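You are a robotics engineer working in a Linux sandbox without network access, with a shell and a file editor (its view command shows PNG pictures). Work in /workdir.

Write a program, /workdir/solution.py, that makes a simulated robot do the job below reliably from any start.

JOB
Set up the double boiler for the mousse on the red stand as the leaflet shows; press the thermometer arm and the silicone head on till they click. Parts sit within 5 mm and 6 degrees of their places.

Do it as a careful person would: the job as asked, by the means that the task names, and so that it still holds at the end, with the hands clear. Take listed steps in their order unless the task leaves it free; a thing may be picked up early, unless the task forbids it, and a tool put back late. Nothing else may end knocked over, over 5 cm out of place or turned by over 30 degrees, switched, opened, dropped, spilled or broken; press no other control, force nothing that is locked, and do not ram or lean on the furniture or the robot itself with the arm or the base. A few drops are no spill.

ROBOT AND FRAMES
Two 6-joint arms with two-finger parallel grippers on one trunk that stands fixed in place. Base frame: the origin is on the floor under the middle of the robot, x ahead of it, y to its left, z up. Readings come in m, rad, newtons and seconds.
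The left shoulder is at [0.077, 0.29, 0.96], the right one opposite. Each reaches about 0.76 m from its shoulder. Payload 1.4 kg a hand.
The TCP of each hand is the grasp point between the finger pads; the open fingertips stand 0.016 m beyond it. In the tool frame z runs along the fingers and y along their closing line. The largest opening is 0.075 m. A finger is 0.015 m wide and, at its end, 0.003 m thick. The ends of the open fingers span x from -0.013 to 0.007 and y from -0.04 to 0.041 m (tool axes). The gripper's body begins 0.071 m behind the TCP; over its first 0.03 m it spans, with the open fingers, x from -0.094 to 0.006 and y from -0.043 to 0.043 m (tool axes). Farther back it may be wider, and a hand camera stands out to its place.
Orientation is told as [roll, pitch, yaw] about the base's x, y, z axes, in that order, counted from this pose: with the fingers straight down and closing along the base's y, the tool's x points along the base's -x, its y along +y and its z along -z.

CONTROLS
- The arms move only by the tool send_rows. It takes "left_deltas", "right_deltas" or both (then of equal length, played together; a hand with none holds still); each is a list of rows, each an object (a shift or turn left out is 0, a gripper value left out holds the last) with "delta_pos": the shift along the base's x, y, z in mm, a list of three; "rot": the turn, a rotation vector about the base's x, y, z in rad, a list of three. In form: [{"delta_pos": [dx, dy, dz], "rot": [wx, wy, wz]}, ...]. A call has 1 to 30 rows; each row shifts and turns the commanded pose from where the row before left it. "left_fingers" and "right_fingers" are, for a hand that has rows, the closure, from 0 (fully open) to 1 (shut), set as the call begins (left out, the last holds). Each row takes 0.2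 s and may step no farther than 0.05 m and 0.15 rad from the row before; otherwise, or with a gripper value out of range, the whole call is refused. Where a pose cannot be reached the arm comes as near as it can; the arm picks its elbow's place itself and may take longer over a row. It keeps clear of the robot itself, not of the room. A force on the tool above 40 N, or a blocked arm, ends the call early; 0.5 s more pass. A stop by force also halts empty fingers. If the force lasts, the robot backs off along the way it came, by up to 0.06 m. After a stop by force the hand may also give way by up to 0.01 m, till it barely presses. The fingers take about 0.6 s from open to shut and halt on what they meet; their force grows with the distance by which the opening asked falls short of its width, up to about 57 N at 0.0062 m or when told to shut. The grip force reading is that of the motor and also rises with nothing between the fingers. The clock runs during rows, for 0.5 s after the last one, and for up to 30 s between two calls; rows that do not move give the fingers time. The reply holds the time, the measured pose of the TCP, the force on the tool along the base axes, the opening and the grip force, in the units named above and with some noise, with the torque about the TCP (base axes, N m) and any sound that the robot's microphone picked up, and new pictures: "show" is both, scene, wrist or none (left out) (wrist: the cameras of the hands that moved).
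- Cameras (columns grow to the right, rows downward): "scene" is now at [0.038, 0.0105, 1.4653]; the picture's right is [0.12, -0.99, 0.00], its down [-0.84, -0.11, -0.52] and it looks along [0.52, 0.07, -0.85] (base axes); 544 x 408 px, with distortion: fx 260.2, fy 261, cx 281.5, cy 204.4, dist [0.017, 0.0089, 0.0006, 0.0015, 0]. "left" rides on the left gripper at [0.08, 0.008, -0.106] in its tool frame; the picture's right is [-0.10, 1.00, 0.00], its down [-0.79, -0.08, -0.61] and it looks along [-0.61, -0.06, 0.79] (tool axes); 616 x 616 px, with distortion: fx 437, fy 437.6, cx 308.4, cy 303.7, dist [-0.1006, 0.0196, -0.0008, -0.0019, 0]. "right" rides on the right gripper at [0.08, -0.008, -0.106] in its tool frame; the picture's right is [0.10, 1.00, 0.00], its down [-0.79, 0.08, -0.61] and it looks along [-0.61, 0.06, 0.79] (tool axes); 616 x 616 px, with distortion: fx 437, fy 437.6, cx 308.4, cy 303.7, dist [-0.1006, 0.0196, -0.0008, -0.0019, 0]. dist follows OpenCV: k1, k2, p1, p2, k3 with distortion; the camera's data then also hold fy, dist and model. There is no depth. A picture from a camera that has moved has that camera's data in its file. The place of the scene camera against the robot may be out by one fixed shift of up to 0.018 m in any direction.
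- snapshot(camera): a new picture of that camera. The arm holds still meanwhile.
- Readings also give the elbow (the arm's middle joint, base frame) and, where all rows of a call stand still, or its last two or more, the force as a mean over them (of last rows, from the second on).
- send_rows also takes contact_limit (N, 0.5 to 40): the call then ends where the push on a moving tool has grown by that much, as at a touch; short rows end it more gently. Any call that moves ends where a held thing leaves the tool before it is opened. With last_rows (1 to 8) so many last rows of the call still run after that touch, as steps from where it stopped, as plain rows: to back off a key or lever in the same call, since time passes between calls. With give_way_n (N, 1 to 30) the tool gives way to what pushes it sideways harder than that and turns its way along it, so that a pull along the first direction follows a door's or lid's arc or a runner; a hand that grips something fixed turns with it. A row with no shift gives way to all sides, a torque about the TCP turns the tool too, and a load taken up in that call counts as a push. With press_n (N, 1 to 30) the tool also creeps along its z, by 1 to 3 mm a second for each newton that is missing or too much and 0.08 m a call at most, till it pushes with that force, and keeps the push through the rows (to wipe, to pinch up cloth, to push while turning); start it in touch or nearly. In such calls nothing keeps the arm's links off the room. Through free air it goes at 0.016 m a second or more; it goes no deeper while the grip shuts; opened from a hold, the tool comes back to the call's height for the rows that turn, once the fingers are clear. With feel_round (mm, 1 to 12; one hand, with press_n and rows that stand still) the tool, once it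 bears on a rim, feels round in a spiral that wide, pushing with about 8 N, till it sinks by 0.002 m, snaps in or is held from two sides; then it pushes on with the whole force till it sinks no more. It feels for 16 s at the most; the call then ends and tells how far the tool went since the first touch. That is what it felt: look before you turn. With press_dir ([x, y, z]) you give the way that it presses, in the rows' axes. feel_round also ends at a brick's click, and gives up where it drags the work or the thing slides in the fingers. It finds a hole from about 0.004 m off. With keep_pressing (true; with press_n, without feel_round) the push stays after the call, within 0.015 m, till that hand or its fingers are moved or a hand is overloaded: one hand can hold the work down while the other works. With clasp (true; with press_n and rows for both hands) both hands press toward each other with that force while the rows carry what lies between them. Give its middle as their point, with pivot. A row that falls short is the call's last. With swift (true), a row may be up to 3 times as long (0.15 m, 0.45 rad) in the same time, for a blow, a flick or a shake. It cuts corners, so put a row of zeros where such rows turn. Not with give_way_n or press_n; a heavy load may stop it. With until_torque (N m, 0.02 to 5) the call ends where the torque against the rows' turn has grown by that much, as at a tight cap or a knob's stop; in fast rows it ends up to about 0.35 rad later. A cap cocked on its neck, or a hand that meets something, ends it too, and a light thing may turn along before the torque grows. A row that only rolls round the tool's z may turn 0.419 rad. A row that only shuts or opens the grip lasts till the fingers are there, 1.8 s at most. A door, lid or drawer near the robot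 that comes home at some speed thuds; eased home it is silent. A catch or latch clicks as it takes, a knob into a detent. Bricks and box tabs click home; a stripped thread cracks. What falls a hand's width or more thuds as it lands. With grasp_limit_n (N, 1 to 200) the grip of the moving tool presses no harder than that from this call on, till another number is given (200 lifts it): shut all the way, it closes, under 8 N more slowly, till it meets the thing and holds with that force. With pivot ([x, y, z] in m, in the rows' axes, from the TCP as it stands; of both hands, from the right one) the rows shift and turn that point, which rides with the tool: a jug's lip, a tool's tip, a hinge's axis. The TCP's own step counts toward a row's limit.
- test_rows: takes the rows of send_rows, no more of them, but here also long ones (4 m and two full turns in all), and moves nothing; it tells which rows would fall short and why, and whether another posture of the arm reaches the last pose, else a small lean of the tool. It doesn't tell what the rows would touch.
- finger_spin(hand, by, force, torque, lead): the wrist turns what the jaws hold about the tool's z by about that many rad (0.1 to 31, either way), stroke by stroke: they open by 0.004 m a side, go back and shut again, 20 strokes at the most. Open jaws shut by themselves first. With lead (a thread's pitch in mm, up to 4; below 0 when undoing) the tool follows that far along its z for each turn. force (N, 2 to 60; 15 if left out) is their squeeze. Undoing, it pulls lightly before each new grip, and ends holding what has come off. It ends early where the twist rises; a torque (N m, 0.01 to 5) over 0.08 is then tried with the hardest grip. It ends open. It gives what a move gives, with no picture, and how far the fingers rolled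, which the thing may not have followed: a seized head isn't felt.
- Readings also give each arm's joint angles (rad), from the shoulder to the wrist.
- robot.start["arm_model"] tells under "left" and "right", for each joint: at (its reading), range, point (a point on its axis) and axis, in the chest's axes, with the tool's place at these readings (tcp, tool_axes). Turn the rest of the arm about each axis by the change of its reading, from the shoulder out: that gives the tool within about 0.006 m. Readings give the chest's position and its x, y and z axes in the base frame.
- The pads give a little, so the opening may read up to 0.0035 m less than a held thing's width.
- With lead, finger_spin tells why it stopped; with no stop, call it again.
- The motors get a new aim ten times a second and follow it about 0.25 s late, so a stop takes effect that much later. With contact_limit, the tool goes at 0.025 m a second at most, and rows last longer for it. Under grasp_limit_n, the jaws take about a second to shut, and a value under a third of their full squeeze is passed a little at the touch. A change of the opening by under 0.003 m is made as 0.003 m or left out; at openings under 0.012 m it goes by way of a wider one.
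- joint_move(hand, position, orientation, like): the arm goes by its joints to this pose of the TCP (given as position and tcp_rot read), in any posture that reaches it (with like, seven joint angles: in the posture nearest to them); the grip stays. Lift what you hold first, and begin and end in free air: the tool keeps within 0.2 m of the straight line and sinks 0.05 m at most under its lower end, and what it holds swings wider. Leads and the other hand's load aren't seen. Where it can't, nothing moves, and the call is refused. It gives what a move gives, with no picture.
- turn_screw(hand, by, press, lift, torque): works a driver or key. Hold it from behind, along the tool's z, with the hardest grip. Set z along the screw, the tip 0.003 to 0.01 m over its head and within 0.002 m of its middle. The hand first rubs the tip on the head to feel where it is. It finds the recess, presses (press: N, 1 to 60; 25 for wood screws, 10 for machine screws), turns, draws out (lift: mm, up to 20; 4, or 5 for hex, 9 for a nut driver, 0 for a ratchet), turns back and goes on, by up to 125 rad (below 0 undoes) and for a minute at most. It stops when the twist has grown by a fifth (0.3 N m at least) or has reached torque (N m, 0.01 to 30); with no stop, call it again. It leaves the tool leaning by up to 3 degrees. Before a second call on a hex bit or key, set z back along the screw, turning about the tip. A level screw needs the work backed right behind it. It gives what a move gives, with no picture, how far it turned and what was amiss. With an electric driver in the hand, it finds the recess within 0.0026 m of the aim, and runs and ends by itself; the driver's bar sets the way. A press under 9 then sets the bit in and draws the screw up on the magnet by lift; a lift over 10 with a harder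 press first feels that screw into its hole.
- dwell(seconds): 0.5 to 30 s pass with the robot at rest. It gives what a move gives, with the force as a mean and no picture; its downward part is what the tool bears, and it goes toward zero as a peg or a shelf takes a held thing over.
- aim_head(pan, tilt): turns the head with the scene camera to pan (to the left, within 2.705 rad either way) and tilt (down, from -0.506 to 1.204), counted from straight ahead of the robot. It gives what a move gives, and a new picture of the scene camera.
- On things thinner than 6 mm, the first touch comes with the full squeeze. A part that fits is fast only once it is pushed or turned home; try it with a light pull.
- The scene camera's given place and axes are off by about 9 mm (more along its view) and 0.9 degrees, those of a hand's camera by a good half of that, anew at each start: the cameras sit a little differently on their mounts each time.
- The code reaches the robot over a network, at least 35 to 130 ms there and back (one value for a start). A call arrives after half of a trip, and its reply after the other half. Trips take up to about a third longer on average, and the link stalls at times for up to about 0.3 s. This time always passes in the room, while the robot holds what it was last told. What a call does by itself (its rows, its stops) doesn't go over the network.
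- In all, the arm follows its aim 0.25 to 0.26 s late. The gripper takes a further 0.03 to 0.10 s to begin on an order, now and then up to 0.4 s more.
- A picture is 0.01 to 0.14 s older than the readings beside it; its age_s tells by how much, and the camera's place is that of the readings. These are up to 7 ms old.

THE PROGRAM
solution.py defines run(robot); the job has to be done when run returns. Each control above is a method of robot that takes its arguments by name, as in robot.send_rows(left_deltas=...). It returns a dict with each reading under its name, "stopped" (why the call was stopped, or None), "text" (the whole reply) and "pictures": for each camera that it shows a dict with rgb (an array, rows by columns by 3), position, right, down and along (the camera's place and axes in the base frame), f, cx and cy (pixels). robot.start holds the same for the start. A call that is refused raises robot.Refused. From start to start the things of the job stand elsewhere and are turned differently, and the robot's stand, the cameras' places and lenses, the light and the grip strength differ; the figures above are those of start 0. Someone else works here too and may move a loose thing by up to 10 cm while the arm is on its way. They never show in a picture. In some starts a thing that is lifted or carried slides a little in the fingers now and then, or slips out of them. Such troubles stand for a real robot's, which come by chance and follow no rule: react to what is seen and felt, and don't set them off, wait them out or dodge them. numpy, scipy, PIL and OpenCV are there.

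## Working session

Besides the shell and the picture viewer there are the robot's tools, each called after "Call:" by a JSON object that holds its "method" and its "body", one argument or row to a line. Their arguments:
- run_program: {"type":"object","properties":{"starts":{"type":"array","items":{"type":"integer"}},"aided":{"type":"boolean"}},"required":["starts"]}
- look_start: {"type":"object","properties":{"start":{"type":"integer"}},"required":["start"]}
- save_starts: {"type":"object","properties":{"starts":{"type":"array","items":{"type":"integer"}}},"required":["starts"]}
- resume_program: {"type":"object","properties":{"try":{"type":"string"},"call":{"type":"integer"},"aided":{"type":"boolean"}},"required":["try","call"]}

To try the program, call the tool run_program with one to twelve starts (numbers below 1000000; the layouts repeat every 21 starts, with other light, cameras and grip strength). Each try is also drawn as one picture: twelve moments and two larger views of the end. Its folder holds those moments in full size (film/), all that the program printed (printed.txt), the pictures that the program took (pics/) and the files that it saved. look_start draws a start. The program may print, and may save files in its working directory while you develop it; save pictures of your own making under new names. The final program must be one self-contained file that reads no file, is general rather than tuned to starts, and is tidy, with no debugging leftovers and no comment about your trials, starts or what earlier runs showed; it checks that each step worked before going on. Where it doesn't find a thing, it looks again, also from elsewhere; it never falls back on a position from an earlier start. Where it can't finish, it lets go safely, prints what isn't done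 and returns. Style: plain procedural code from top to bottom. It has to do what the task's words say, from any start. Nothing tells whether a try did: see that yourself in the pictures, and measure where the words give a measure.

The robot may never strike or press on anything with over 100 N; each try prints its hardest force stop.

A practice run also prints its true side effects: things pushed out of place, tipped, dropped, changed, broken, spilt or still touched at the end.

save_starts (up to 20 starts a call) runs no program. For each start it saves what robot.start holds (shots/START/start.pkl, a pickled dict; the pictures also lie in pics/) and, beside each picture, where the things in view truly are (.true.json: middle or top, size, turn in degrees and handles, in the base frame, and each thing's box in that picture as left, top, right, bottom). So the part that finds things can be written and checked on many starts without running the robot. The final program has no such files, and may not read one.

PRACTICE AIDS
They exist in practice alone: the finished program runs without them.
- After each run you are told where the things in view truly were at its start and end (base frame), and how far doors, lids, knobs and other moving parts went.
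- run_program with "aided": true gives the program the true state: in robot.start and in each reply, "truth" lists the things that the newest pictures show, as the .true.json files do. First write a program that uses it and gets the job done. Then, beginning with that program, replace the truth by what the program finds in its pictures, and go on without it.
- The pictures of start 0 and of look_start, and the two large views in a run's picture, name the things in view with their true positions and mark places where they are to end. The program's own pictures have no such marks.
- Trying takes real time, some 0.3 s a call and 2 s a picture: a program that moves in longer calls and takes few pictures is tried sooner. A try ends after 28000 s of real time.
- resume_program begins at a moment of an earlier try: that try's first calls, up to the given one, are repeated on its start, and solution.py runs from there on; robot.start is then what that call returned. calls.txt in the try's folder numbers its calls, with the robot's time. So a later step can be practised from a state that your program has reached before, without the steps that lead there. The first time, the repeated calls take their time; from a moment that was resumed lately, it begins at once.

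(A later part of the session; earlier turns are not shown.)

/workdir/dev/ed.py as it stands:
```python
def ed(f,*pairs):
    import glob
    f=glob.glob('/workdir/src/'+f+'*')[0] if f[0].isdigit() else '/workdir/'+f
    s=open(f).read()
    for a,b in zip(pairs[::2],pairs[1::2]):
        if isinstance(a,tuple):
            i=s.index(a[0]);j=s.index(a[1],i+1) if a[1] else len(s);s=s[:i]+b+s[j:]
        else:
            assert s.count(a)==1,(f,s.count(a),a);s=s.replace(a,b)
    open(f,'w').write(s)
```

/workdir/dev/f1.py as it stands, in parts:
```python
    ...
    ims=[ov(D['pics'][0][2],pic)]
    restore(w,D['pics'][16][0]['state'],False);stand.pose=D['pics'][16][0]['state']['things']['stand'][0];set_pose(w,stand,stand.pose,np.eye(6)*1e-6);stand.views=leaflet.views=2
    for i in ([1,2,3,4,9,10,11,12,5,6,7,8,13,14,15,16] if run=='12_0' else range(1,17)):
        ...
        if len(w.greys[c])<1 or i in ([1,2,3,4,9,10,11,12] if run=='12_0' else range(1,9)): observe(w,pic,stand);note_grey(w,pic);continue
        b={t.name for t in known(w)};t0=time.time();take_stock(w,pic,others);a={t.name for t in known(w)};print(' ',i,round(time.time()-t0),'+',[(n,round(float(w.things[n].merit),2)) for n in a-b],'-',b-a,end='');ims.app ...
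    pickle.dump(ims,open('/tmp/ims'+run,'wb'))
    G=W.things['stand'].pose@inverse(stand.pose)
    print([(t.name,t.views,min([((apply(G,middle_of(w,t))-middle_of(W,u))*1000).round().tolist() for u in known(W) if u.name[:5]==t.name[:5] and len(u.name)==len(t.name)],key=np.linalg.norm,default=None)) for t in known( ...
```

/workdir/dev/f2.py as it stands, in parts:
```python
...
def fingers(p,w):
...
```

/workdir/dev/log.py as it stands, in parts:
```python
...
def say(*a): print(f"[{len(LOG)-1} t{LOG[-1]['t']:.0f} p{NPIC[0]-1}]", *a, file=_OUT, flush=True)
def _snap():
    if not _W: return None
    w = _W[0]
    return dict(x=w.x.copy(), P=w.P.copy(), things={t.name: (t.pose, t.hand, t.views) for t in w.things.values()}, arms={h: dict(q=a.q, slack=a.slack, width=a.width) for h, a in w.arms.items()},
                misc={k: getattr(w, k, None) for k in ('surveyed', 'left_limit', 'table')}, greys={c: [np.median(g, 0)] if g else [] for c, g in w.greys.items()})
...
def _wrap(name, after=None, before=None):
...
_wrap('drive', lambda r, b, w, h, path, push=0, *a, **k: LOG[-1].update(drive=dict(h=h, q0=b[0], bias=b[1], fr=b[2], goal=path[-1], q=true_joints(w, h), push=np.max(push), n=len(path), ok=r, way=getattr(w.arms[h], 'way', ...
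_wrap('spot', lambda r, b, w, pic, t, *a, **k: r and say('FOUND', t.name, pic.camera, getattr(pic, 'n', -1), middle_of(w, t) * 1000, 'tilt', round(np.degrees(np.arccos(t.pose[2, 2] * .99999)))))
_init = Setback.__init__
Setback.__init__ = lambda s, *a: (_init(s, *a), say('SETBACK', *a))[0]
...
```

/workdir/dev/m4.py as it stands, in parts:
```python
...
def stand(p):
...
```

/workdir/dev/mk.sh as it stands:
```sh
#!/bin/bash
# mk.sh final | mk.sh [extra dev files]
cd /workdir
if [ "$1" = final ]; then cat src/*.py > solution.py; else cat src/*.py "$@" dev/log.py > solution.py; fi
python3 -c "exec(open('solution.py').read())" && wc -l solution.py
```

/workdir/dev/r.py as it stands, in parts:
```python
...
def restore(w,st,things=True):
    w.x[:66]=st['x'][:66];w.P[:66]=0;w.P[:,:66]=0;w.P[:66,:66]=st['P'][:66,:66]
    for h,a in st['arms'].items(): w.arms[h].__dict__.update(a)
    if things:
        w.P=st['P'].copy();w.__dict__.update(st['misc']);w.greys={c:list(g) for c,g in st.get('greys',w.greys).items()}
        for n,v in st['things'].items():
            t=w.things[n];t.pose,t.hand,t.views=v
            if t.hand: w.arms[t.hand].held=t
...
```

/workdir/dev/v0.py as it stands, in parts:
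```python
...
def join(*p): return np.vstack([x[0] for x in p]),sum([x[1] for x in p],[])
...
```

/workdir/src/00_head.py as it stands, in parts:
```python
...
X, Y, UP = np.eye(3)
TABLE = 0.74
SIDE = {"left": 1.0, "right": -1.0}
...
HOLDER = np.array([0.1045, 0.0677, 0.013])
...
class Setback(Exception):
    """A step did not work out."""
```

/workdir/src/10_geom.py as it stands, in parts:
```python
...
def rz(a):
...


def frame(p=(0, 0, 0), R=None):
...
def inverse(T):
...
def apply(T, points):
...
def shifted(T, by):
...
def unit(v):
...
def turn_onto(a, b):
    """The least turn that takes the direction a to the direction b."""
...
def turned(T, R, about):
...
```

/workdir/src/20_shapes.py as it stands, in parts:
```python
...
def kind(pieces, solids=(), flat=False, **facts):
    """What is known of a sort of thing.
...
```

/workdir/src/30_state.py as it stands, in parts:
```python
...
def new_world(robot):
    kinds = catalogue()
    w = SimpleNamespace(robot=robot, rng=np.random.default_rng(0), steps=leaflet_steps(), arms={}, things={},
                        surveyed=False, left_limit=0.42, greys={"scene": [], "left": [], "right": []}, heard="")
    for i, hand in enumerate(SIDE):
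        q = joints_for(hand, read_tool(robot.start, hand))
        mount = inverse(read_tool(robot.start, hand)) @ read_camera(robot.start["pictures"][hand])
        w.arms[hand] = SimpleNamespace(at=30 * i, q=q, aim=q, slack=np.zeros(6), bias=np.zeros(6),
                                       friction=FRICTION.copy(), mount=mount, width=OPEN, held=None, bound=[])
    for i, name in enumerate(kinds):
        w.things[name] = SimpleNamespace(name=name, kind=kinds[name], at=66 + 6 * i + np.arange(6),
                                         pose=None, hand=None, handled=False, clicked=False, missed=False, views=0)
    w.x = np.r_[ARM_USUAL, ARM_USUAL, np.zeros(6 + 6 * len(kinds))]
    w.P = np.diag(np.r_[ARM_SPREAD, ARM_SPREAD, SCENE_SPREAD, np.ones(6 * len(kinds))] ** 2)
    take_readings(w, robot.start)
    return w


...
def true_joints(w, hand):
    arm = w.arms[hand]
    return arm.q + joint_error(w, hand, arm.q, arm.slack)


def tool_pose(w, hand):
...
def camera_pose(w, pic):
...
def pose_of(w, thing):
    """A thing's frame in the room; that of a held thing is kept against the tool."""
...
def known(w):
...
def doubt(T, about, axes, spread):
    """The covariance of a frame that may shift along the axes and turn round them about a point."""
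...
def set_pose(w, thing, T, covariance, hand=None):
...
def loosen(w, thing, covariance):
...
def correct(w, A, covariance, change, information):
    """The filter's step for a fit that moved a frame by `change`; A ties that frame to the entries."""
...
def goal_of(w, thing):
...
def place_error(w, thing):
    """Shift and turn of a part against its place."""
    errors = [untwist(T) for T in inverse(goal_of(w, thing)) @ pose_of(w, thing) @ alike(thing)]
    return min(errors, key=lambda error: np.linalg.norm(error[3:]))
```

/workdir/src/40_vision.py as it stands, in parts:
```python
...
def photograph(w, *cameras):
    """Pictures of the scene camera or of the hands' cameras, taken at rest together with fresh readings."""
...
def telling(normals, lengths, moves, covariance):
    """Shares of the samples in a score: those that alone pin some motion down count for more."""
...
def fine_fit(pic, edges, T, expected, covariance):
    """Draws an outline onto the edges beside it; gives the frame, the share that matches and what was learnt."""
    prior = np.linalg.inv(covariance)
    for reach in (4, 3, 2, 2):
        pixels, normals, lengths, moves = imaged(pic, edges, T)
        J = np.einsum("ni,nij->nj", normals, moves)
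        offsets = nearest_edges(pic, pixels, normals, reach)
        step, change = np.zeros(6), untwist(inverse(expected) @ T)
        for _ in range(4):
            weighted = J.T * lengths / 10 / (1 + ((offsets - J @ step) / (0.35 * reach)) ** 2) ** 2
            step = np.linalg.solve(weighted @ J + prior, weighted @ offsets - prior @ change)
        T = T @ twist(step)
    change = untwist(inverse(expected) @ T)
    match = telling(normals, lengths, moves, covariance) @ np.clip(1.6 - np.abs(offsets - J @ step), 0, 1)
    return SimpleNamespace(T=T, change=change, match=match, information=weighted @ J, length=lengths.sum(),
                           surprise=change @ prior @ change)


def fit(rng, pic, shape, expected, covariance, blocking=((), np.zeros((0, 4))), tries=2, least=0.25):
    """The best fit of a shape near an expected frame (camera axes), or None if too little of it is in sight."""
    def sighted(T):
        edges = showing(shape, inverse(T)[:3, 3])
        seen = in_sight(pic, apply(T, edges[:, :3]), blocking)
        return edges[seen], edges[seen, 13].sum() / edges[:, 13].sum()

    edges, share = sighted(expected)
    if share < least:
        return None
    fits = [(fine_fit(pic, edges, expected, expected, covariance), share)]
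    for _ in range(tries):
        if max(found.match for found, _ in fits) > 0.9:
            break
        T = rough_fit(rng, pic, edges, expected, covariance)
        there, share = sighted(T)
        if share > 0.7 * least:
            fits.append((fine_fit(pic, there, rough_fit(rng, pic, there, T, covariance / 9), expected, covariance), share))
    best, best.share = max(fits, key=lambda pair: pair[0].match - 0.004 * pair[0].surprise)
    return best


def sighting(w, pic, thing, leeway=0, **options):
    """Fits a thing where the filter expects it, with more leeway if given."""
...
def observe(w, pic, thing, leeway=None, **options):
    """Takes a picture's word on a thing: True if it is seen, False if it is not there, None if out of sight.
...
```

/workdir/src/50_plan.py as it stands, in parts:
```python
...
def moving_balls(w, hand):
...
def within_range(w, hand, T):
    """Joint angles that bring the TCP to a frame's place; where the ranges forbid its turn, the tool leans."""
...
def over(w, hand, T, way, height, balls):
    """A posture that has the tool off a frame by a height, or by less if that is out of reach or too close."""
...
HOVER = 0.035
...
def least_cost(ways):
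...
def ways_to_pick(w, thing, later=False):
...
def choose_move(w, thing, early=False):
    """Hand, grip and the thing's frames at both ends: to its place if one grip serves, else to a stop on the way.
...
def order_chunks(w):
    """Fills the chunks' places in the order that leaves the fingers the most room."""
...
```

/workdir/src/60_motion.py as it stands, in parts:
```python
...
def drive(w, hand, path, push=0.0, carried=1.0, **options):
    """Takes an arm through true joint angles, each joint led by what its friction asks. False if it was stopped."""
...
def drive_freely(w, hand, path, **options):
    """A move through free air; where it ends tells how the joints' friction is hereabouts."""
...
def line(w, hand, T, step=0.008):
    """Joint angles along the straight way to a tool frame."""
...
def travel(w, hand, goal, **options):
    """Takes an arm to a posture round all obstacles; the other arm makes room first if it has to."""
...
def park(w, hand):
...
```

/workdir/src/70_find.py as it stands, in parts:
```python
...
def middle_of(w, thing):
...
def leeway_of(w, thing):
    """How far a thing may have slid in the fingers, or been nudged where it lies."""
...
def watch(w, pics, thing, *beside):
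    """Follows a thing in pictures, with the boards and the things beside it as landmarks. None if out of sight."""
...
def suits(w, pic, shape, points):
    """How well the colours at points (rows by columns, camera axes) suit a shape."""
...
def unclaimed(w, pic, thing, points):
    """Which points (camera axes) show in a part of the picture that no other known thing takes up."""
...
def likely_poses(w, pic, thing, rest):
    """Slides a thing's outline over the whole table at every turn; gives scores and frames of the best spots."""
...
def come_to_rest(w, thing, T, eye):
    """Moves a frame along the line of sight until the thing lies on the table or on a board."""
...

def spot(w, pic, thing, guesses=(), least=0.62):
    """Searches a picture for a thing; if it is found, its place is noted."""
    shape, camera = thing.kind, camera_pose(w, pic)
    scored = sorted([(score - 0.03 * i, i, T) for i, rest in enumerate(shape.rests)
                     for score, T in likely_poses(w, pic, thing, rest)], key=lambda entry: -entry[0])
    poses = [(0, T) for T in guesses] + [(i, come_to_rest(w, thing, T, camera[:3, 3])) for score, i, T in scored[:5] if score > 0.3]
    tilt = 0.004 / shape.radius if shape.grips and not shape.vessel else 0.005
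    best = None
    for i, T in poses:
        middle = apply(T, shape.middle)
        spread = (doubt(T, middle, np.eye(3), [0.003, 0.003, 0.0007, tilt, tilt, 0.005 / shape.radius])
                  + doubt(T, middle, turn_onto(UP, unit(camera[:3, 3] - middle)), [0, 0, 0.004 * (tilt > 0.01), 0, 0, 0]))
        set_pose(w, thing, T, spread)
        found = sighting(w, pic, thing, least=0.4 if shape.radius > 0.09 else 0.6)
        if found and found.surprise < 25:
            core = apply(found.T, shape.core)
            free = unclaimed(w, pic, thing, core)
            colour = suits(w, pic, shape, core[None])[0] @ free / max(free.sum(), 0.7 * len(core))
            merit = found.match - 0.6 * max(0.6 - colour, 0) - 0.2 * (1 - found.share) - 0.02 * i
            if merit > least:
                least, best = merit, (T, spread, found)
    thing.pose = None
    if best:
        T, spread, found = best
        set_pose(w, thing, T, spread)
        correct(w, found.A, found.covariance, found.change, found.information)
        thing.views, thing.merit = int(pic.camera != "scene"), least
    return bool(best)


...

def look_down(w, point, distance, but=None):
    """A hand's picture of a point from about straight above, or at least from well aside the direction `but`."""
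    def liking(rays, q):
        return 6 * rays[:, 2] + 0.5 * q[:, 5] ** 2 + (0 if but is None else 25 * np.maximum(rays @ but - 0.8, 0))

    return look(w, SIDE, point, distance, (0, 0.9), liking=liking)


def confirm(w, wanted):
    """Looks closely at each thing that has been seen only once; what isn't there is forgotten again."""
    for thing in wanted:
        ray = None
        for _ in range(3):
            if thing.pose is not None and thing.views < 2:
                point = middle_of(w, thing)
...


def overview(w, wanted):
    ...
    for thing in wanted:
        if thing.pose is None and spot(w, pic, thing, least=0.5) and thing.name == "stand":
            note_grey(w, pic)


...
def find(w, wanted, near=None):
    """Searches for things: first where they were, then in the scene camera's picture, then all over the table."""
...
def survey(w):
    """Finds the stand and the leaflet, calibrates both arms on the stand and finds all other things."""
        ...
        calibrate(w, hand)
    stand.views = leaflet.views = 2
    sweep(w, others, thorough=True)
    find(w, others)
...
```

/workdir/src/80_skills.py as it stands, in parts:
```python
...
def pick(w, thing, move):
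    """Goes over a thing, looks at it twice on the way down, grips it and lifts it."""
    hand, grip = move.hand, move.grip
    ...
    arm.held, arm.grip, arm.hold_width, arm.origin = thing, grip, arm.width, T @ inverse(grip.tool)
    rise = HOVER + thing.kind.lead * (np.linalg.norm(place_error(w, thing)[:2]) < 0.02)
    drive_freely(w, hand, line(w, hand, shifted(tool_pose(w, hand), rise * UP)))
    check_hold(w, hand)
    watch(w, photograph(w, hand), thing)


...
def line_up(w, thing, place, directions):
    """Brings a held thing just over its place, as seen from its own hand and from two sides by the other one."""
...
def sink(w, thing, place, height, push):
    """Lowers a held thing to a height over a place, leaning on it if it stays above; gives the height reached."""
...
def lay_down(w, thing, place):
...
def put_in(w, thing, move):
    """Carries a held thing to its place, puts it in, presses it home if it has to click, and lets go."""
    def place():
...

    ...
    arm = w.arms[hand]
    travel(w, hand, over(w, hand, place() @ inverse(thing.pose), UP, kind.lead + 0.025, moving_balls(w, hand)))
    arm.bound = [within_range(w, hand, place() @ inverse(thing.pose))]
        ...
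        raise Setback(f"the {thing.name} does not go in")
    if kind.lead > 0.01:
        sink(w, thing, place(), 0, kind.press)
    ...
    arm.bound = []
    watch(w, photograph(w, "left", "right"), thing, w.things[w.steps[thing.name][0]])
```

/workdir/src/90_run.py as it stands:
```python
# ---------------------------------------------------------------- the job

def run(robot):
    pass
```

View /workdir/dev/v.jpg

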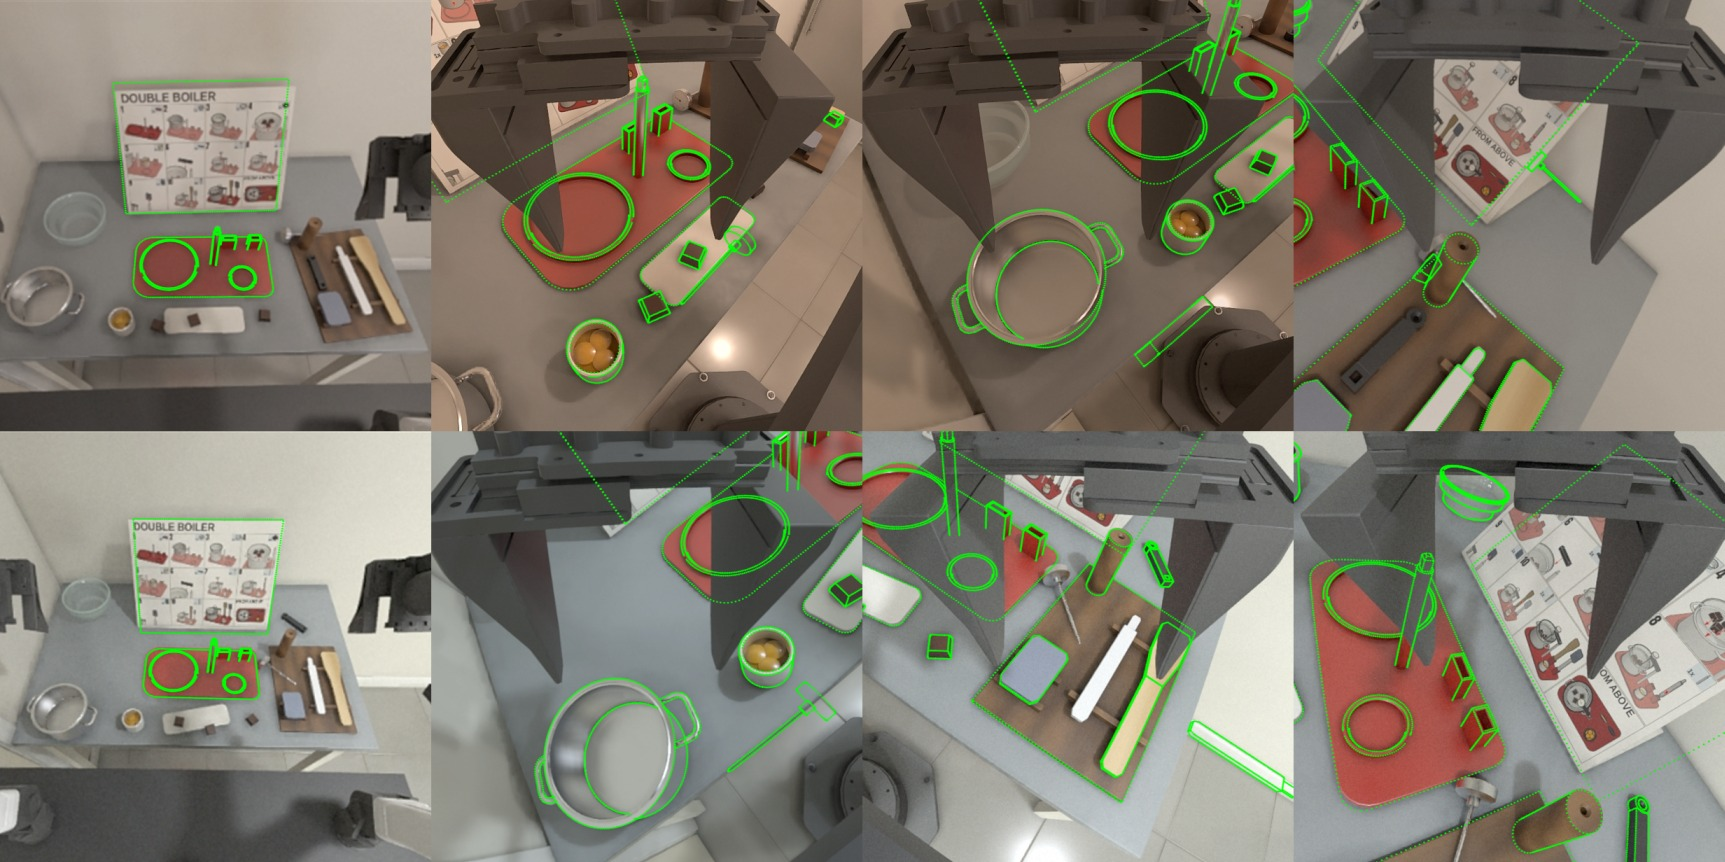

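```bash
cd /workdir/dev; python3 - <<'EOF'
from ed import ed
ed('40',('    match = telling(normals, lengths, moves, covariance) @ np.clip','def fit(rng'),'''    hits = np.clip(1.6 - np.abs(offsets - J @ step), 0, 1)
    by_direction = np.linalg.solve((normals.T * lengths) @ normals + np.eye(2), (normals.T * lengths * hits) @ normals)
    return SimpleNamespace(T=T, change=change, information=weighted @ J, surprise=change @ prior @ change,
                           match=telling(normals, lengths, moves, covariance) @ hits,
                           weakest=np.linalg.eigvals(by_direction).real.min())


''')
ed('30','missed=False, views=0)','missed=False, merits=[])')
ed('70',('def spot(w','def look_down'),'''def merit_of(w, pic, thing, found):
    """How surely a fit shows the thing: by its outline, above all where that matches least, and by its colour."""
    core = apply(found.T, thing.kind.core)
    free = unclaimed(w, pic, thing, core)
    colour = suits(w, pic, thing.kind, core[None])[0] @ free / max(free.sum(), 0.6 * len(core))
    return 0.6 * found.match + 0.4 * found.weakest - 0.6 * max(0.6 - colour, 0) - 0.15 * (1 - found.share)


def spot(w, pic, thing, least, guesses=()):
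    """Searches a picture for a thing; if it is found with more than the least merit, its place is noted."""
    shape, eye = thing.kind, camera_pose(w, pic)[:3, 3]
    scored = [(score - 0.03 * i, i, T) for i, rest in enumerate(shape.rests) for score, T in likely_poses(w, pic, thing, rest)]
    scored.sort(key=lambda entry: -entry[0])
    poses = [(0, T) for T in guesses] + [(i, come_to_rest(w, thing, T, eye)) for score, i, T in scored[:6] if score > 0.3]
    tilt = 0.004 / shape.radius if shape.grips and not shape.vessel else 0.005
    before, best = (thing.pose, w.P.copy()), None
    for i, T in poses:
        middle = apply(T, shape.middle)
        spread = (doubt(T, middle, np.eye(3), [0.003, 0.003, 0.0007, tilt, tilt, 0.005 / shape.radius])
                  + doubt(T, middle, turn_onto(UP, unit(eye - middle)), [0, 0, 0.004 * (tilt > 0.01), 0, 0, 0]))
        set_pose(w, thing, T, spread)
        found = sighting(w, pic, thing, least=0.4 if shape.radius > 0.095 else 0.6)
        merit = merit_of(w, pic, thing, found) - 0.03 * (i > 0) if found and found.surprise < 25 else 0
        if merit > least:
            least, best = merit, (T, spread, found)
    thing.pose, w.P = before
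    if best:
        T, spread, found = best
        set_pose(w, thing, T, spread)
        correct(w, found.A, found.covariance, found.change, found.information)
        thing.merits = [] if pic.camera == "scene" else [least]
    return bool(best)


def sure(thing):
    return len(thing.merits) > 1 and sum(sorted(thing.merits)[-2:]) > 1.5


def take_stock(w, pic, wanted):
    """Checks what is known against a picture, and searches it for the wanted things that aren't sure yet."""
    for thing in known(w):
        large = thing.kind.radius > 0.15
        if thing.name == "leaflet":
            loosen(w, thing, leeway_of(w, thing) / 25)
        observe(w, pic, thing, None if sure(thing) else leeway_of(w, thing), least=0.15 if large else 0.5)
        found = thing in wanted and sighting(w, pic, thing, tries=0, least=0.4 if large else 0.65)
        if found:
            thing.merits.append(merit_of(w, pic, thing, found))
            if not sure(thing) and np.mean(thing.merits) < 0.5:
                thing.pose, thing.merits = None, []
    for thing in wanted:
        if not sure(thing) and max(thing.merits, default=0) < 0.87:
            guesses = [goal_of(w, thing)] if thing.handled else []
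            if thing.name == "thermometer" and w.things["rest"].pose is not None:
                guesses.append(w.things["rest"].pose @ frame(HOLDER))
            spot(w, pic, thing, max(np.mean(thing.merits or [0]) + 0.04, 0.58), guesses)


''','if thing.pose is not None and thing.views < 2:','if thing.pose is not None and not sure(thing):','each thing that has been seen only once','each thing that isn\'t sure yet','spot(w, pic, thing, least=0.5)','spot(w, pic, thing, 0.5)','    stand.views = leaflet.views = 2\n','')
ed('dev/log.py','t.hand, t.views)','t.hand, list(t.merits))',"middle_of(w, t) * 1000, 'tilt'","middle_of(w, t) * 1000, [round(float(m), 2) for m in t.merits], 'tilt'")
ed('dev/r.py','t.pose,t.hand,t.views=v','t.pose,t.hand,t.merits=v;t.merits=list(t.merits or [])')
ed('dev/f1.py','w.things[n].merit)','w.things[n].merits[0])',';stand.views=leaflet.views=2','','t.name,t.views,',"t.name[:3]+t.name[-3:],' '.join('%d'%(100*m) for m in t.merits),",'.round().tolist()','.round().astype(int).tolist()',"'+',[(n,round(float(w.things[n].merits[0]),2)) for n in a-b],'-',b-a,","")
EOF
python3 f1.py 13_1 12_0 & python3 f1.py 13_2 > /tmp/o2; wait; cat /tmp/o2
```

```text
13_1 scene 5 [array([-29.,  10.,   1.,   0.,  -1.,  10.]), array([-5.,  7.,  0., -1.,  0., 27.])]
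  9 17  10 17  11 9  12 11  13 11  14 10  15 8  16 7[('staand', '', [0, 0, 0]), ('lealet', '', [17, -10, 0]), ('resest', '85 74', [-1, -2, -1]), ('plater', '90 93', [-1, 1, 0]), ('potpot', '92', [-1, 0, 1]), ('bowowl', '86', [-1, 1, 0]), ('cupcup', '89 84', [0, -1, 0]), ('beeula', '72', [-1, -1, 1]), ('spadle', '80', [-1, -2, 1]), ('silead', '86', [-3, -1, 3]), ('thearm', '81 84 81', [1, -1, -4]), ('chuk 1', '93 88', [0, 0, 0]), ('chuk 2', '89 76', [-1, 0, 1]), ('chuk 3', '90 86', [0, 1, -2]), ('theter', '70', [285, 703, -3])]
12_0 scene 6 [array([-11.,  -6.,   1.,  -0.,  -1.,   9.]), array([-51., -17.,   0.,   1.,  -0., -73.])]
  5 13  6 14  7 6  8 6  13 6  14 5  15 1  16 1[('staand', '', [0, 0, 0]), ('lealet', '', [-22, -13, 4]), ('resest', '89 82', [3, -2, -1]), ('plater', '87 79', [1, 1, -3]), ('potpot', '92', [-2, -1, 1]), ('bowowl', '76 90', [-3, 2, 1]), ('cupcup', '83', [0, 0, -1]), ('beeula', '85', [3, -1, -2]), ('spadle', '85 89', [1, -1, 1]), ('silead', '95 74', [-1, -1, 2]), ('thearm', '81 85', [1, -1, -3]), ('chuk 1', '80 73', [0, 0, 1]), ('chuk 2', '77 76', [1, 0, -2]), ('chuk 3', '73 85 92', [0, -1, -2]), ('theter', '87 79 50 84', [0, 1, -1])]
13_2 scene 5 [array([ 18., -19.,   1.,  -0.,  -2.,  -1.]), array([ 25., -32.,   0.,   0.,   0.,  16.])]
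  9 19  10 15  11 13  12 13  13 14  14 12  15 8  16 6[('staand', '', [0, 0, 0]), ('lealet', '', [22, 4, 3]), ('resest', '62 92 72 51', [0, 0, -2]), ('plater', '94 87', [0, 0, -1]), ('potpot', '87', [2, -1, 0]), ('bowowl', '79', [2, -1, 0]), ('cupcup', '73 74', [1, -1, -1]), ('beeula', '76', [0, -1, -2]), ('spadle', '73', [-26, 1, 5]), ('silead', '92 97', [-2, 0, 2]), ('thearm', '80 68 92 65', [0, -2, -2]), ('chuk 1', '87 87 76', [0, 0, -1]), ('chuk 2', '86 87 75', [0, 0, -1]), ('chuk 3', '77 66', [0, -1, 2]), ('theter', '79 66 56', [-3, 0, 0])]
```

```bash
cd /workdir/dev; ls ../runs/014_start2; python3 - <<'EOF'
from ed import ed
ed('70','''    tilt = 0.004 / shape.radius''','''    poses += [(i, turned(T, rz(np.pi), apply(T, shape.middle))) for i, T in poses[:3] if shape.floor]
    tilt = 0.004 / shape.radius''',
'''        merit = merit_of(w, pic, thing, found) - 0.03 * (i > 0) if found and found.surprise < 25 else 0
        if merit > least:
            least, best = merit, (T, spread, found)
''','''        if found and found.surprise < 25:
            merit = merit_of(w, pic, thing, found) - 0.03 * (i > 0) - 0.07 * (shape.floor * T[:3, 2] @ thing.heading < 0)
            if merit > least:
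                least, best = merit, (T, spread, found)
''','''    """Searches a picture for a thing; if it is found with more than the least merit, its place is noted."""''','''    """Searches a picture for a thing; if it is found with more than the least merit, its place is noted.

    In doubt, a thing lies in its usual way, and a utensil points as it was last known to.
    """''')
ed('30','merits=[])','merits=[], heading=X)')
ed('80','''    rise = HOVER + thing.kind.lead * (np.linalg.norm(place_error(w, thing)[:2]) < 0.02)
    drive_freely(w, hand, line(w, hand, shifted(tool_pose(w, hand), rise * UP)))
''','''

def lift(w, thing):
    """Raises a thing straight up, out of whatever it stands in, and looks how it sits in the fingers."""
    hand, pose = thing.hand, pose_of(w, thing)
    stands_in = np.linalg.norm(place_error(w, thing)[:2]) < 0.02 or (thing.name == "thermometer" and pose[2, 2] > 0.9)
    rise = 0.015 + max(thing.kind.lead * stands_in, 0.02)
    drive_freely(w, hand, line(w, hand, shifted(tool_pose(w, hand), rise * UP), 0.006))
''','grips it and lifts it','and grips it',
('    travel(w, hand, over(w, hand, place() @','    if kind.lead > 0.01:'),'''    inside = kind.clicks and is_near(w, thing, 0.004, 0.7 * kind.lead, 0.15)
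    if not inside:
        lift(w, thing)
        travel(w, hand, over(w, hand, place() @ inverse(thing.pose), UP, kind.lead + 0.025, moving_balls(w, hand)))
    arm.bound, w.heard = [within_range(w, hand, place() @ inverse(thing.pose))], ""
    for tries in range(4 * (not inside)):
        line_up(w, thing, place, directions)
        inside = sink(w, thing, place(), max(kind.lead - 0.011, 0), 3) < max(kind.lead - 0.005, 0.004)
        if inside:
            break
        drive(w, hand, line(w, hand, shifted(tool_pose(w, hand), 0.012 * UP), 0.004))
    if not inside:
        raise Setback(f"the {thing.name} does not go in")
''','''    arm = w.arms[hand]
    travel(w, hand, over(w, hand, place @''','''    arm = w.arms[hand]
    lift(w, thing)
    travel(w, hand, over(w, hand, place @''')
ed('30','''    return min(errors, key=lambda error: np.linalg.norm(error[3:]))
''','''    return min(errors, key=lambda error: np.linalg.norm(error[3:])) * [1, 1, 1, 1, 1, thing.kind.turns < 10]


def is_near(w, thing, aside, height, turn):
    error = place_error(w, thing)
    return np.linalg.norm(error[:2]) < aside and abs(error[2]) < height and np.linalg.norm(error[3:]) < turn
''')
open('/workdir/src/90_run.py','w').write('''# ---------------------------------------------------------------- the job

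def is_done(w, thing):
    if thing.pose is None or thing.missed or thing.hand or w.things[w.steps[thing.name][0]].pose is None:
        return False
    return is_near(w, thing, 0.0037, 0.004, np.radians(4.8)) and thing.clicked == thing.kind.clicks


def free_hands(w):
    """After a setback: lays a held thing back where it came from, and takes the hands up out of the way."""
    for hand, arm in w.arms.items():
        arm.bound = []
        for _ in range(2):
            try:
                if arm.held:
                    lay_down(w, arm.held, arm.origin)
                T = tool_pose(w, hand)
                if T[2, 3] < TABLE + 0.15:
                    travel(w, hand, over(w, hand, T, UP, TABLE + 0.19 - T[2, 3], moving_balls(w, hand)))
            except Setback as setback:
                print(setback)


def find_again(w, thing):
    near = None
    if thing.pose is not None:
        near, thing.heading = np.r_[middle_of(w, thing)[:2], TABLE + 0.02], thing.pose[:3, 2]
    thing.pose, thing.merits = None, []
    find(w, [thing], near)


def bring(w, thing, early=False):
    """Works on a part until it is seen to sit in its place or, if early, until it lies within easy reach."""
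    for _ in range(9):
        try:
            if thing.pose is None or thing.missed:
                find_again(w, thing)
            if thing.pose is None or is_done(w, thing):
                break
            move = choose_move(w, thing, early)
            pick(w, thing, move)
            if move.final:
                put_in(w, thing, move)
            else:
                lay_down(w, thing, move.stop)
                if early:
                    break
        except Setback as setback:
            print(setback)
            free_hands(w)
            if any(arm.held for arm in w.arms.values()):
                break
    return is_done(w, thing)


def assemble(w):
    """Goes through the leaflet's steps. Parts that earlier ones would shut in are fetched forward first."""
    parts = [w.things[name] for name in w.steps]
    if all(thing.pose is not None for thing in parts):
        order_chunks(w)
        for thing in parts:
            if least_cost(ways_to_pick(w, thing, True)) > max(least_cost(ways_to_pick(w, thing)) + 3, 7):
                bring(w, thing, early=True)
    for thing in parts:
        if not bring(w, thing):
            raise Setback(f"the {thing.name} could not be put in its place")


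def run(robot):
    w = new_world(robot)
    try:
        survey(w)
        assemble(w)
    except Setback as setback:
        print(setback)
    for hand in SIDE:
        try:
            park(w, hand)
        except Setback as setback:
            print(setback)
    left = [name for name in w.steps if not is_done(w, w.things[name])]
    print("Not done: " + ", ".join(left) if left else "The double boiler is set up.")
''')
ed('80','''    watch(w, photograph(w, "left", "right"), thing, w.things[w.steps[thing.name][0]])
''','''    thing.missed = not watch(w, photograph(w, "left", "right"), thing, w.things[w.steps[thing.name][0]])
''')
ed('dev/log.py',"_init = Setback","_wrap('put_in', lambda r, b, w, t, *a: say('PLACED', t.name, place_error(w, t) * [1e3, 1e3, 1e3, 57.3, 57.3, 57.3], 'click' * t.clicked, 'MISSED' * t.missed))\n_init = Setback")
EOF
./mk.sh
```

```text
calls.txt
dev.pkl
film
film.png
pics
printed.txt
solution.py
trace.txt
1837 solution.py
```

Call:
{"method": "run_program", "body": {
  "starts": [0,3,6,19],
  "aided": true
}}

```text
start 0: the program ran to its end; ended at 441 s after 181 calls; force stops 0; side effects: none; picture: runs/016_start0/film.png
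truly, at the start (base frame, m): pot stand middle [0.584, 0.036, 0.821], turned -89.0 degrees; small steel pot middle [0.444, 0.349, 0.776], turned 135.0 degrees; small glass bowl middle [0.71, 0.372, 0.773], turned -86.0 degrees; chocolate chunk middle [0.367, -0.037, 0.748], turned -179.0 degrees; chocolate chunk middle [0.378, 0.022, 0.752], turned 34.0 degrees; chocolate chunk middle [0.422, -0.107, 0.752], turned -161.0 degrees; yolk cup middle [0.424, 0.135, 0.761], turned -91.0 degrees; beech spatula middle [0.545, -0.397, 0.763], turned -94.0 degrees; spatula handle middle [0.553, -0.337, 0.764], turned -94.0 degrees; dial thermometer middle [0.603, -0.191, 0.758], turned -176.0 degrees; silicone head middle [0.492, -0.262, 0.765], turned -94.0 degrees; thermometer arm middle [0.413, -0.154, 0.747], turned -180.0 degrees; chocolate platter middle [0.423, 0.0, 0.744], turned -90.0 degrees; utensil rest middle [0.56, -0.329, 0.793], turned -94.0 degrees
truly, at the end (base frame, m): pot stand middle [0.584, 0.036, 0.821], turned -89.0 degrees; small steel pot middle [0.581, 0.118, 0.784], turned 90.0 degrees; small glass bowl middle [0.581, 0.119, 0.815], turned -100.0 degrees; chocolate chunk middle [0.604, 0.108, 0.795], turned 150.0 degrees; chocolate chunk middle [0.378, 0.022, 0.752], turned 34.0 degrees; chocolate chunk middle [0.422, -0.107, 0.752], turned -161.0 degrees; yolk cup middle [0.424, 0.135, 0.761], turned -91.0 degrees; beech spatula middle [0.545, -0.397, 0.763], turned -94.0 degrees; spatula handle middle [0.553, -0.337, 0.764], turned -94.0 degrees; dial thermometer middle [0.603, -0.191, 0.758], turned -176.0 degrees; silicone head middle [0.492, -0.262, 0.765], turned -94.0 degrees; thermometer arm middle [0.413, -0.154, 0.747], turned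 -180.0 degrees; door lever middle [0.239, 0.522, 1.021], turned to -0.0 degrees (shut 0.0, open 40.0); utensil rest middle [0.56, -0.329, 0.793], turned -94.0 degrees; chocolate platter middle [0.423, 0.0, 0.744], turned -90.0 degrees
truly, parts that move: door lever turns from 0 (shut) to 40 (open) degrees: -0 at the start, -0 to -0 on the way, -0 at the end
the chunk 1 is not where it was
no grip reaches the chunk 1
no grip reaches the chunk 1
no grip reaches the chunk 1
no grip reaches the chunk 1
no grip reaches the chunk 1
no grip reaches the chunk 1
no grip reaches the chunk 1
the chunk 1 could not be put in its place
Not done: chunk 1, chunk 2, chunk 3, cup, thermometer arm, thermometer, spatula handle, silicone head, beech spatula

start 3: the program ran to its end; ended at 717 s after 286 calls; force stops 0; side effects: none; picture: runs/016_start3/film.png
truly, at the start (base frame, m): pot stand middle [0.523, 0.042, 0.821], turned -90.0 degrees; small steel pot middle [0.4, 0.393, 0.776], turned -95.0 degrees; small glass bowl middle [0.623, 0.362, 0.773], turned -90.0 degrees; chocolate chunk middle [0.398, -0.113, 0.748], turned -21.0 degrees; chocolate chunk middle [0.644, 0.126, 0.748], turned -89.0 degrees; chocolate chunk middle [0.332, 0.074, 0.753], turned 61.0 degrees; yolk cup middle [0.365, 0.211, 0.761], turned -98.0 degrees; beech spatula middle [0.506, -0.359, 0.763], turned -84.0 degrees; spatula handle middle [0.504, -0.299, 0.764], turned -84.0 degrees; dial thermometer middle [0.526, -0.239, 0.759], turned 77.0 degrees; silicone head middle [0.431, -0.235, 0.765], turned -84.0 degrees; thermometer arm middle [0.33, -0.239, 0.747], turned -88.0 degrees; chocolate platter middle [0.373, 0.05, 0.744], turned -90.0 degrees; utensil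 rest middle [0.509, -0.29, 0.793], turned -84.0 degrees
truly, at the end (base frame, m): pot stand middle [0.523, 0.042, 0.821], turned -90.0 degrees; small steel pot middle [0.524, 0.125, 0.784], turned 90.0 degrees; small glass bowl middle [0.524, 0.126, 0.815], turned -93.0 degrees; chocolate chunk middle [0.398, -0.113, 0.748], turned -21.0 degrees; chocolate chunk middle [0.364, -0.101, 0.748], turned -147.0 degrees; chocolate chunk middle [0.522, 0.149, 0.795], turned 0.0 degrees; yolk cup middle [0.365, 0.211, 0.761], turned -98.0 degrees; beech spatula middle [0.502, -0.358, 0.763], turned -84.0 degrees; spatula handle middle [0.49, -0.303, 0.764], turned -85.0 degrees; dial thermometer middle [0.529, -0.238, 0.759], turned 77.0 degrees; silicone head middle [0.434, -0.235, 0.765], turned -84.0 degrees; thermometer arm middle [0.33, -0.239, 0.747], turned -88.0 degrees; door lever middle [0.189, 0.572, 1.021], turned to -0.0 degrees (shut 0.0, open 40.0); utensil rest middle [0.513, -0.29, 0.793], turned -84.0 degrees; chocolate platter middle [0.373, 0.05, 0.744], turned -90.0 degrees
truly, parts that move: door lever turns from 0 (shut) to 40 (open) degrees: -0 at the start, -0 to -0 on the way, -0 at the end
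the fingers did not get hold of the chunk 1
the fingers did not get hold of the chunk 1
the fingers did not get hold of the chunk 1
no grip reaches the chunk 1
no grip reaches the chunk 1
no grip reaches the chunk 1
no grip reaches the chunk 1
no grip reaches the chunk 1
the chunk 1 could not be put in its place
Not done: chunk 1, chunk 2, chunk 3, cup, thermometer arm, thermometer, spatula handle, silicone head, beech spatula

start 6: the program ran to its end; ended at 1416 s after 762 calls; force stops 0; side effects: none; picture: runs/016_start6/film.png
truly, at the start (base frame, m): pot stand middle [0.603, 0.102, 0.821], turned -92.0 degrees; small steel pot middle [0.44, 0.44, 0.776], turned 33.0 degrees; small glass bowl middle [0.694, 0.436, 0.773], turned -5.0 degrees; chocolate chunk middle [0.471, 0.248, 0.748], turned 3.0 degrees; chocolate chunk middle [0.388, -0.028, 0.748], turned -142.0 degrees; chocolate chunk middle [0.407, 0.142, 0.756], turned 172.0 degrees; yolk cup middle [0.405, 0.28, 0.761], turned -171.0 degrees; beech spatula middle [0.508, -0.284, 0.763], turned -90.0 degrees; spatula handle middle [0.512, -0.227, 0.764], turned -92.0 degrees; dial thermometer middle [0.531, -0.198, 0.808], turned 10.0 degrees; silicone head middle [0.446, -0.153, 0.765], turned -90.0 degrees; thermometer arm middle [0.741, -0.298, 0.747], turned -150.0 degrees; chocolate platter middle [0.431, 0.108, 0.744], turned -80.0 degrees; door lever middle [0.239, 0.622, 1.021], turned to -0.0 degrees (shut 0.0, open 40.0); utensil rest middle [0.518, -0.216, 0.793], turned -90.0 degrees
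truly, at the end (base frame, m): pot stand middle [0.572, 0.136, 0.821], turned -68.0 degrees; small steel pot middle [0.642, 0.184, 0.788], turned -166.0 degrees; small glass bowl middle [0.694, 0.436, 0.773], turned -5.0 degrees; chocolate chunk middle [0.433, 0.276, 0.748], turned -17.0 degrees; chocolate chunk middle [0.382, -0.029, 0.748], turned -146.0 degrees; chocolate chunk middle [0.381, 0.159, 0.756], turned 149.0 degrees; yolk cup middle [0.395, 0.284, 0.761], turned -167.0 degrees; beech spatula middle [0.508, -0.284, 0.763], turned -90.0 degrees; spatula handle middle [0.512, -0.227, 0.764], turned -92.0 degrees; dial thermometer middle [0.531, -0.198, 0.808], turned 10.0 degrees; silicone head middle [0.446, -0.153, 0.765], turned -90.0 degrees; thermometer arm middle [0.741, -0.298, 0.747], turned -150.0 degrees; door lever middle [0.239, 0.622, 1.021], turned to -0.0 degrees (shut 0.0, open 40.0); utensil rest middle [0.518, -0.216, 0.793], turned -90.0 degrees; chocolate platter middle [0.388, 0.12, 0.744], turned -103.0 degrees
truly, parts that move: door lever turns from 0 (shut) to 40 (open) degrees: -0 at the start, -0 to -0 on the way, -0 at the end
the pot does not go in
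the pot does not go in
the pot does not go in
the pot slipped out of the fingers
the left arm was stopped on its way
the fingers did not get hold of the pot
the fingers did not get hold of the pot
the pot slipped out of the fingers
the pot could not be put in its place
Not done: pot, bowl, chunk 1, chunk 2, chunk 3, cup, thermometer arm, thermometer, spatula handle, silicone head, beech spatula

start 19: the program ran to its end; ended at 41 s after 18 calls; force stops 0; side effects: none; picture: runs/016_start19/film.png
truly, at the start (base frame, m): pot stand middle [0.525, 0.042, 0.821], turned -89.0 degrees; small steel pot middle [0.401, 0.389, 0.776], turned -135.0 degrees; small glass bowl middle [0.666, 0.364, 0.773], turned -87.0 degrees; chocolate chunk middle [0.389, -0.113, 0.748], turned -178.0 degrees; chocolate chunk middle [0.336, -0.13, 0.748], turned -166.0 degrees; chocolate chunk middle [0.319, 0.147, 0.748], turned -149.0 degrees; yolk cup middle [0.377, 0.223, 0.761], turned 122.0 degrees; beech spatula middle [0.473, -0.338, 0.763], turned -90.0 degrees; spatula handle middle [0.477, -0.278, 0.764], turned -90.0 degrees; dial thermometer middle [0.591, -0.202, 0.808], turned -90.0 degrees; silicone head middle [0.411, -0.207, 0.765], turned -90.0 degrees; thermometer arm middle [0.503, -0.407, 0.747], turned -166.0 degrees; chocolate platter middle [0.38, 0.07, 0.744], turned -90.0 degrees; utensil rest middle [0.483, -0.27, 0.793], turned -90.0 degrees
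truly, at the end (base frame, m): pot stand middle [0.525, 0.042, 0.821], turned -89.0 degrees; small steel pot middle [0.401, 0.389, 0.776], turned -135.0 degrees; small glass bowl middle [0.666, 0.364, 0.773], turned -87.0 degrees; chocolate chunk middle [0.389, -0.113, 0.748], turned -178.0 degrees; chocolate chunk middle [0.336, -0.13, 0.748], turned -166.0 degrees; chocolate chunk middle [0.319, 0.147, 0.748], turned -149.0 degrees; yolk cup middle [0.377, 0.223, 0.761], turned 122.0 degrees; beech spatula middle [0.473, -0.338, 0.763], turned -90.0 degrees; spatula handle middle [0.477, -0.278, 0.764], turned -90.0 degrees; dial thermometer middle [0.591, -0.202, 0.808], turned -90.0 degrees; silicone head middle [0.411, -0.207, 0.765], turned -90.0 degrees; thermometer arm middle [0.503, -0.407, 0.747], turned -166.0 degrees; door lever middle [0.189, 0.572, 1.021], turned to -0.0 degrees (shut 0.0, open 40.0); utensil rest middle [0.483, -0.27, 0.793], turned -90.0 degrees; chocolate platter middle [0.38, 0.07, 0.744], turned -90.0 degrees
truly, parts that move: door lever turns from 0 (shut) to 40 (open) degrees: -0 at the start, -0 to -0 on the way, -0 at the end
the left hand's camera does not find the stand
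Not done: pot, bowl, chunk 1, chunk 2, chunk 3, cup, thermometer arm, thermometer, spatula handle, silicone head, beech spatula
```

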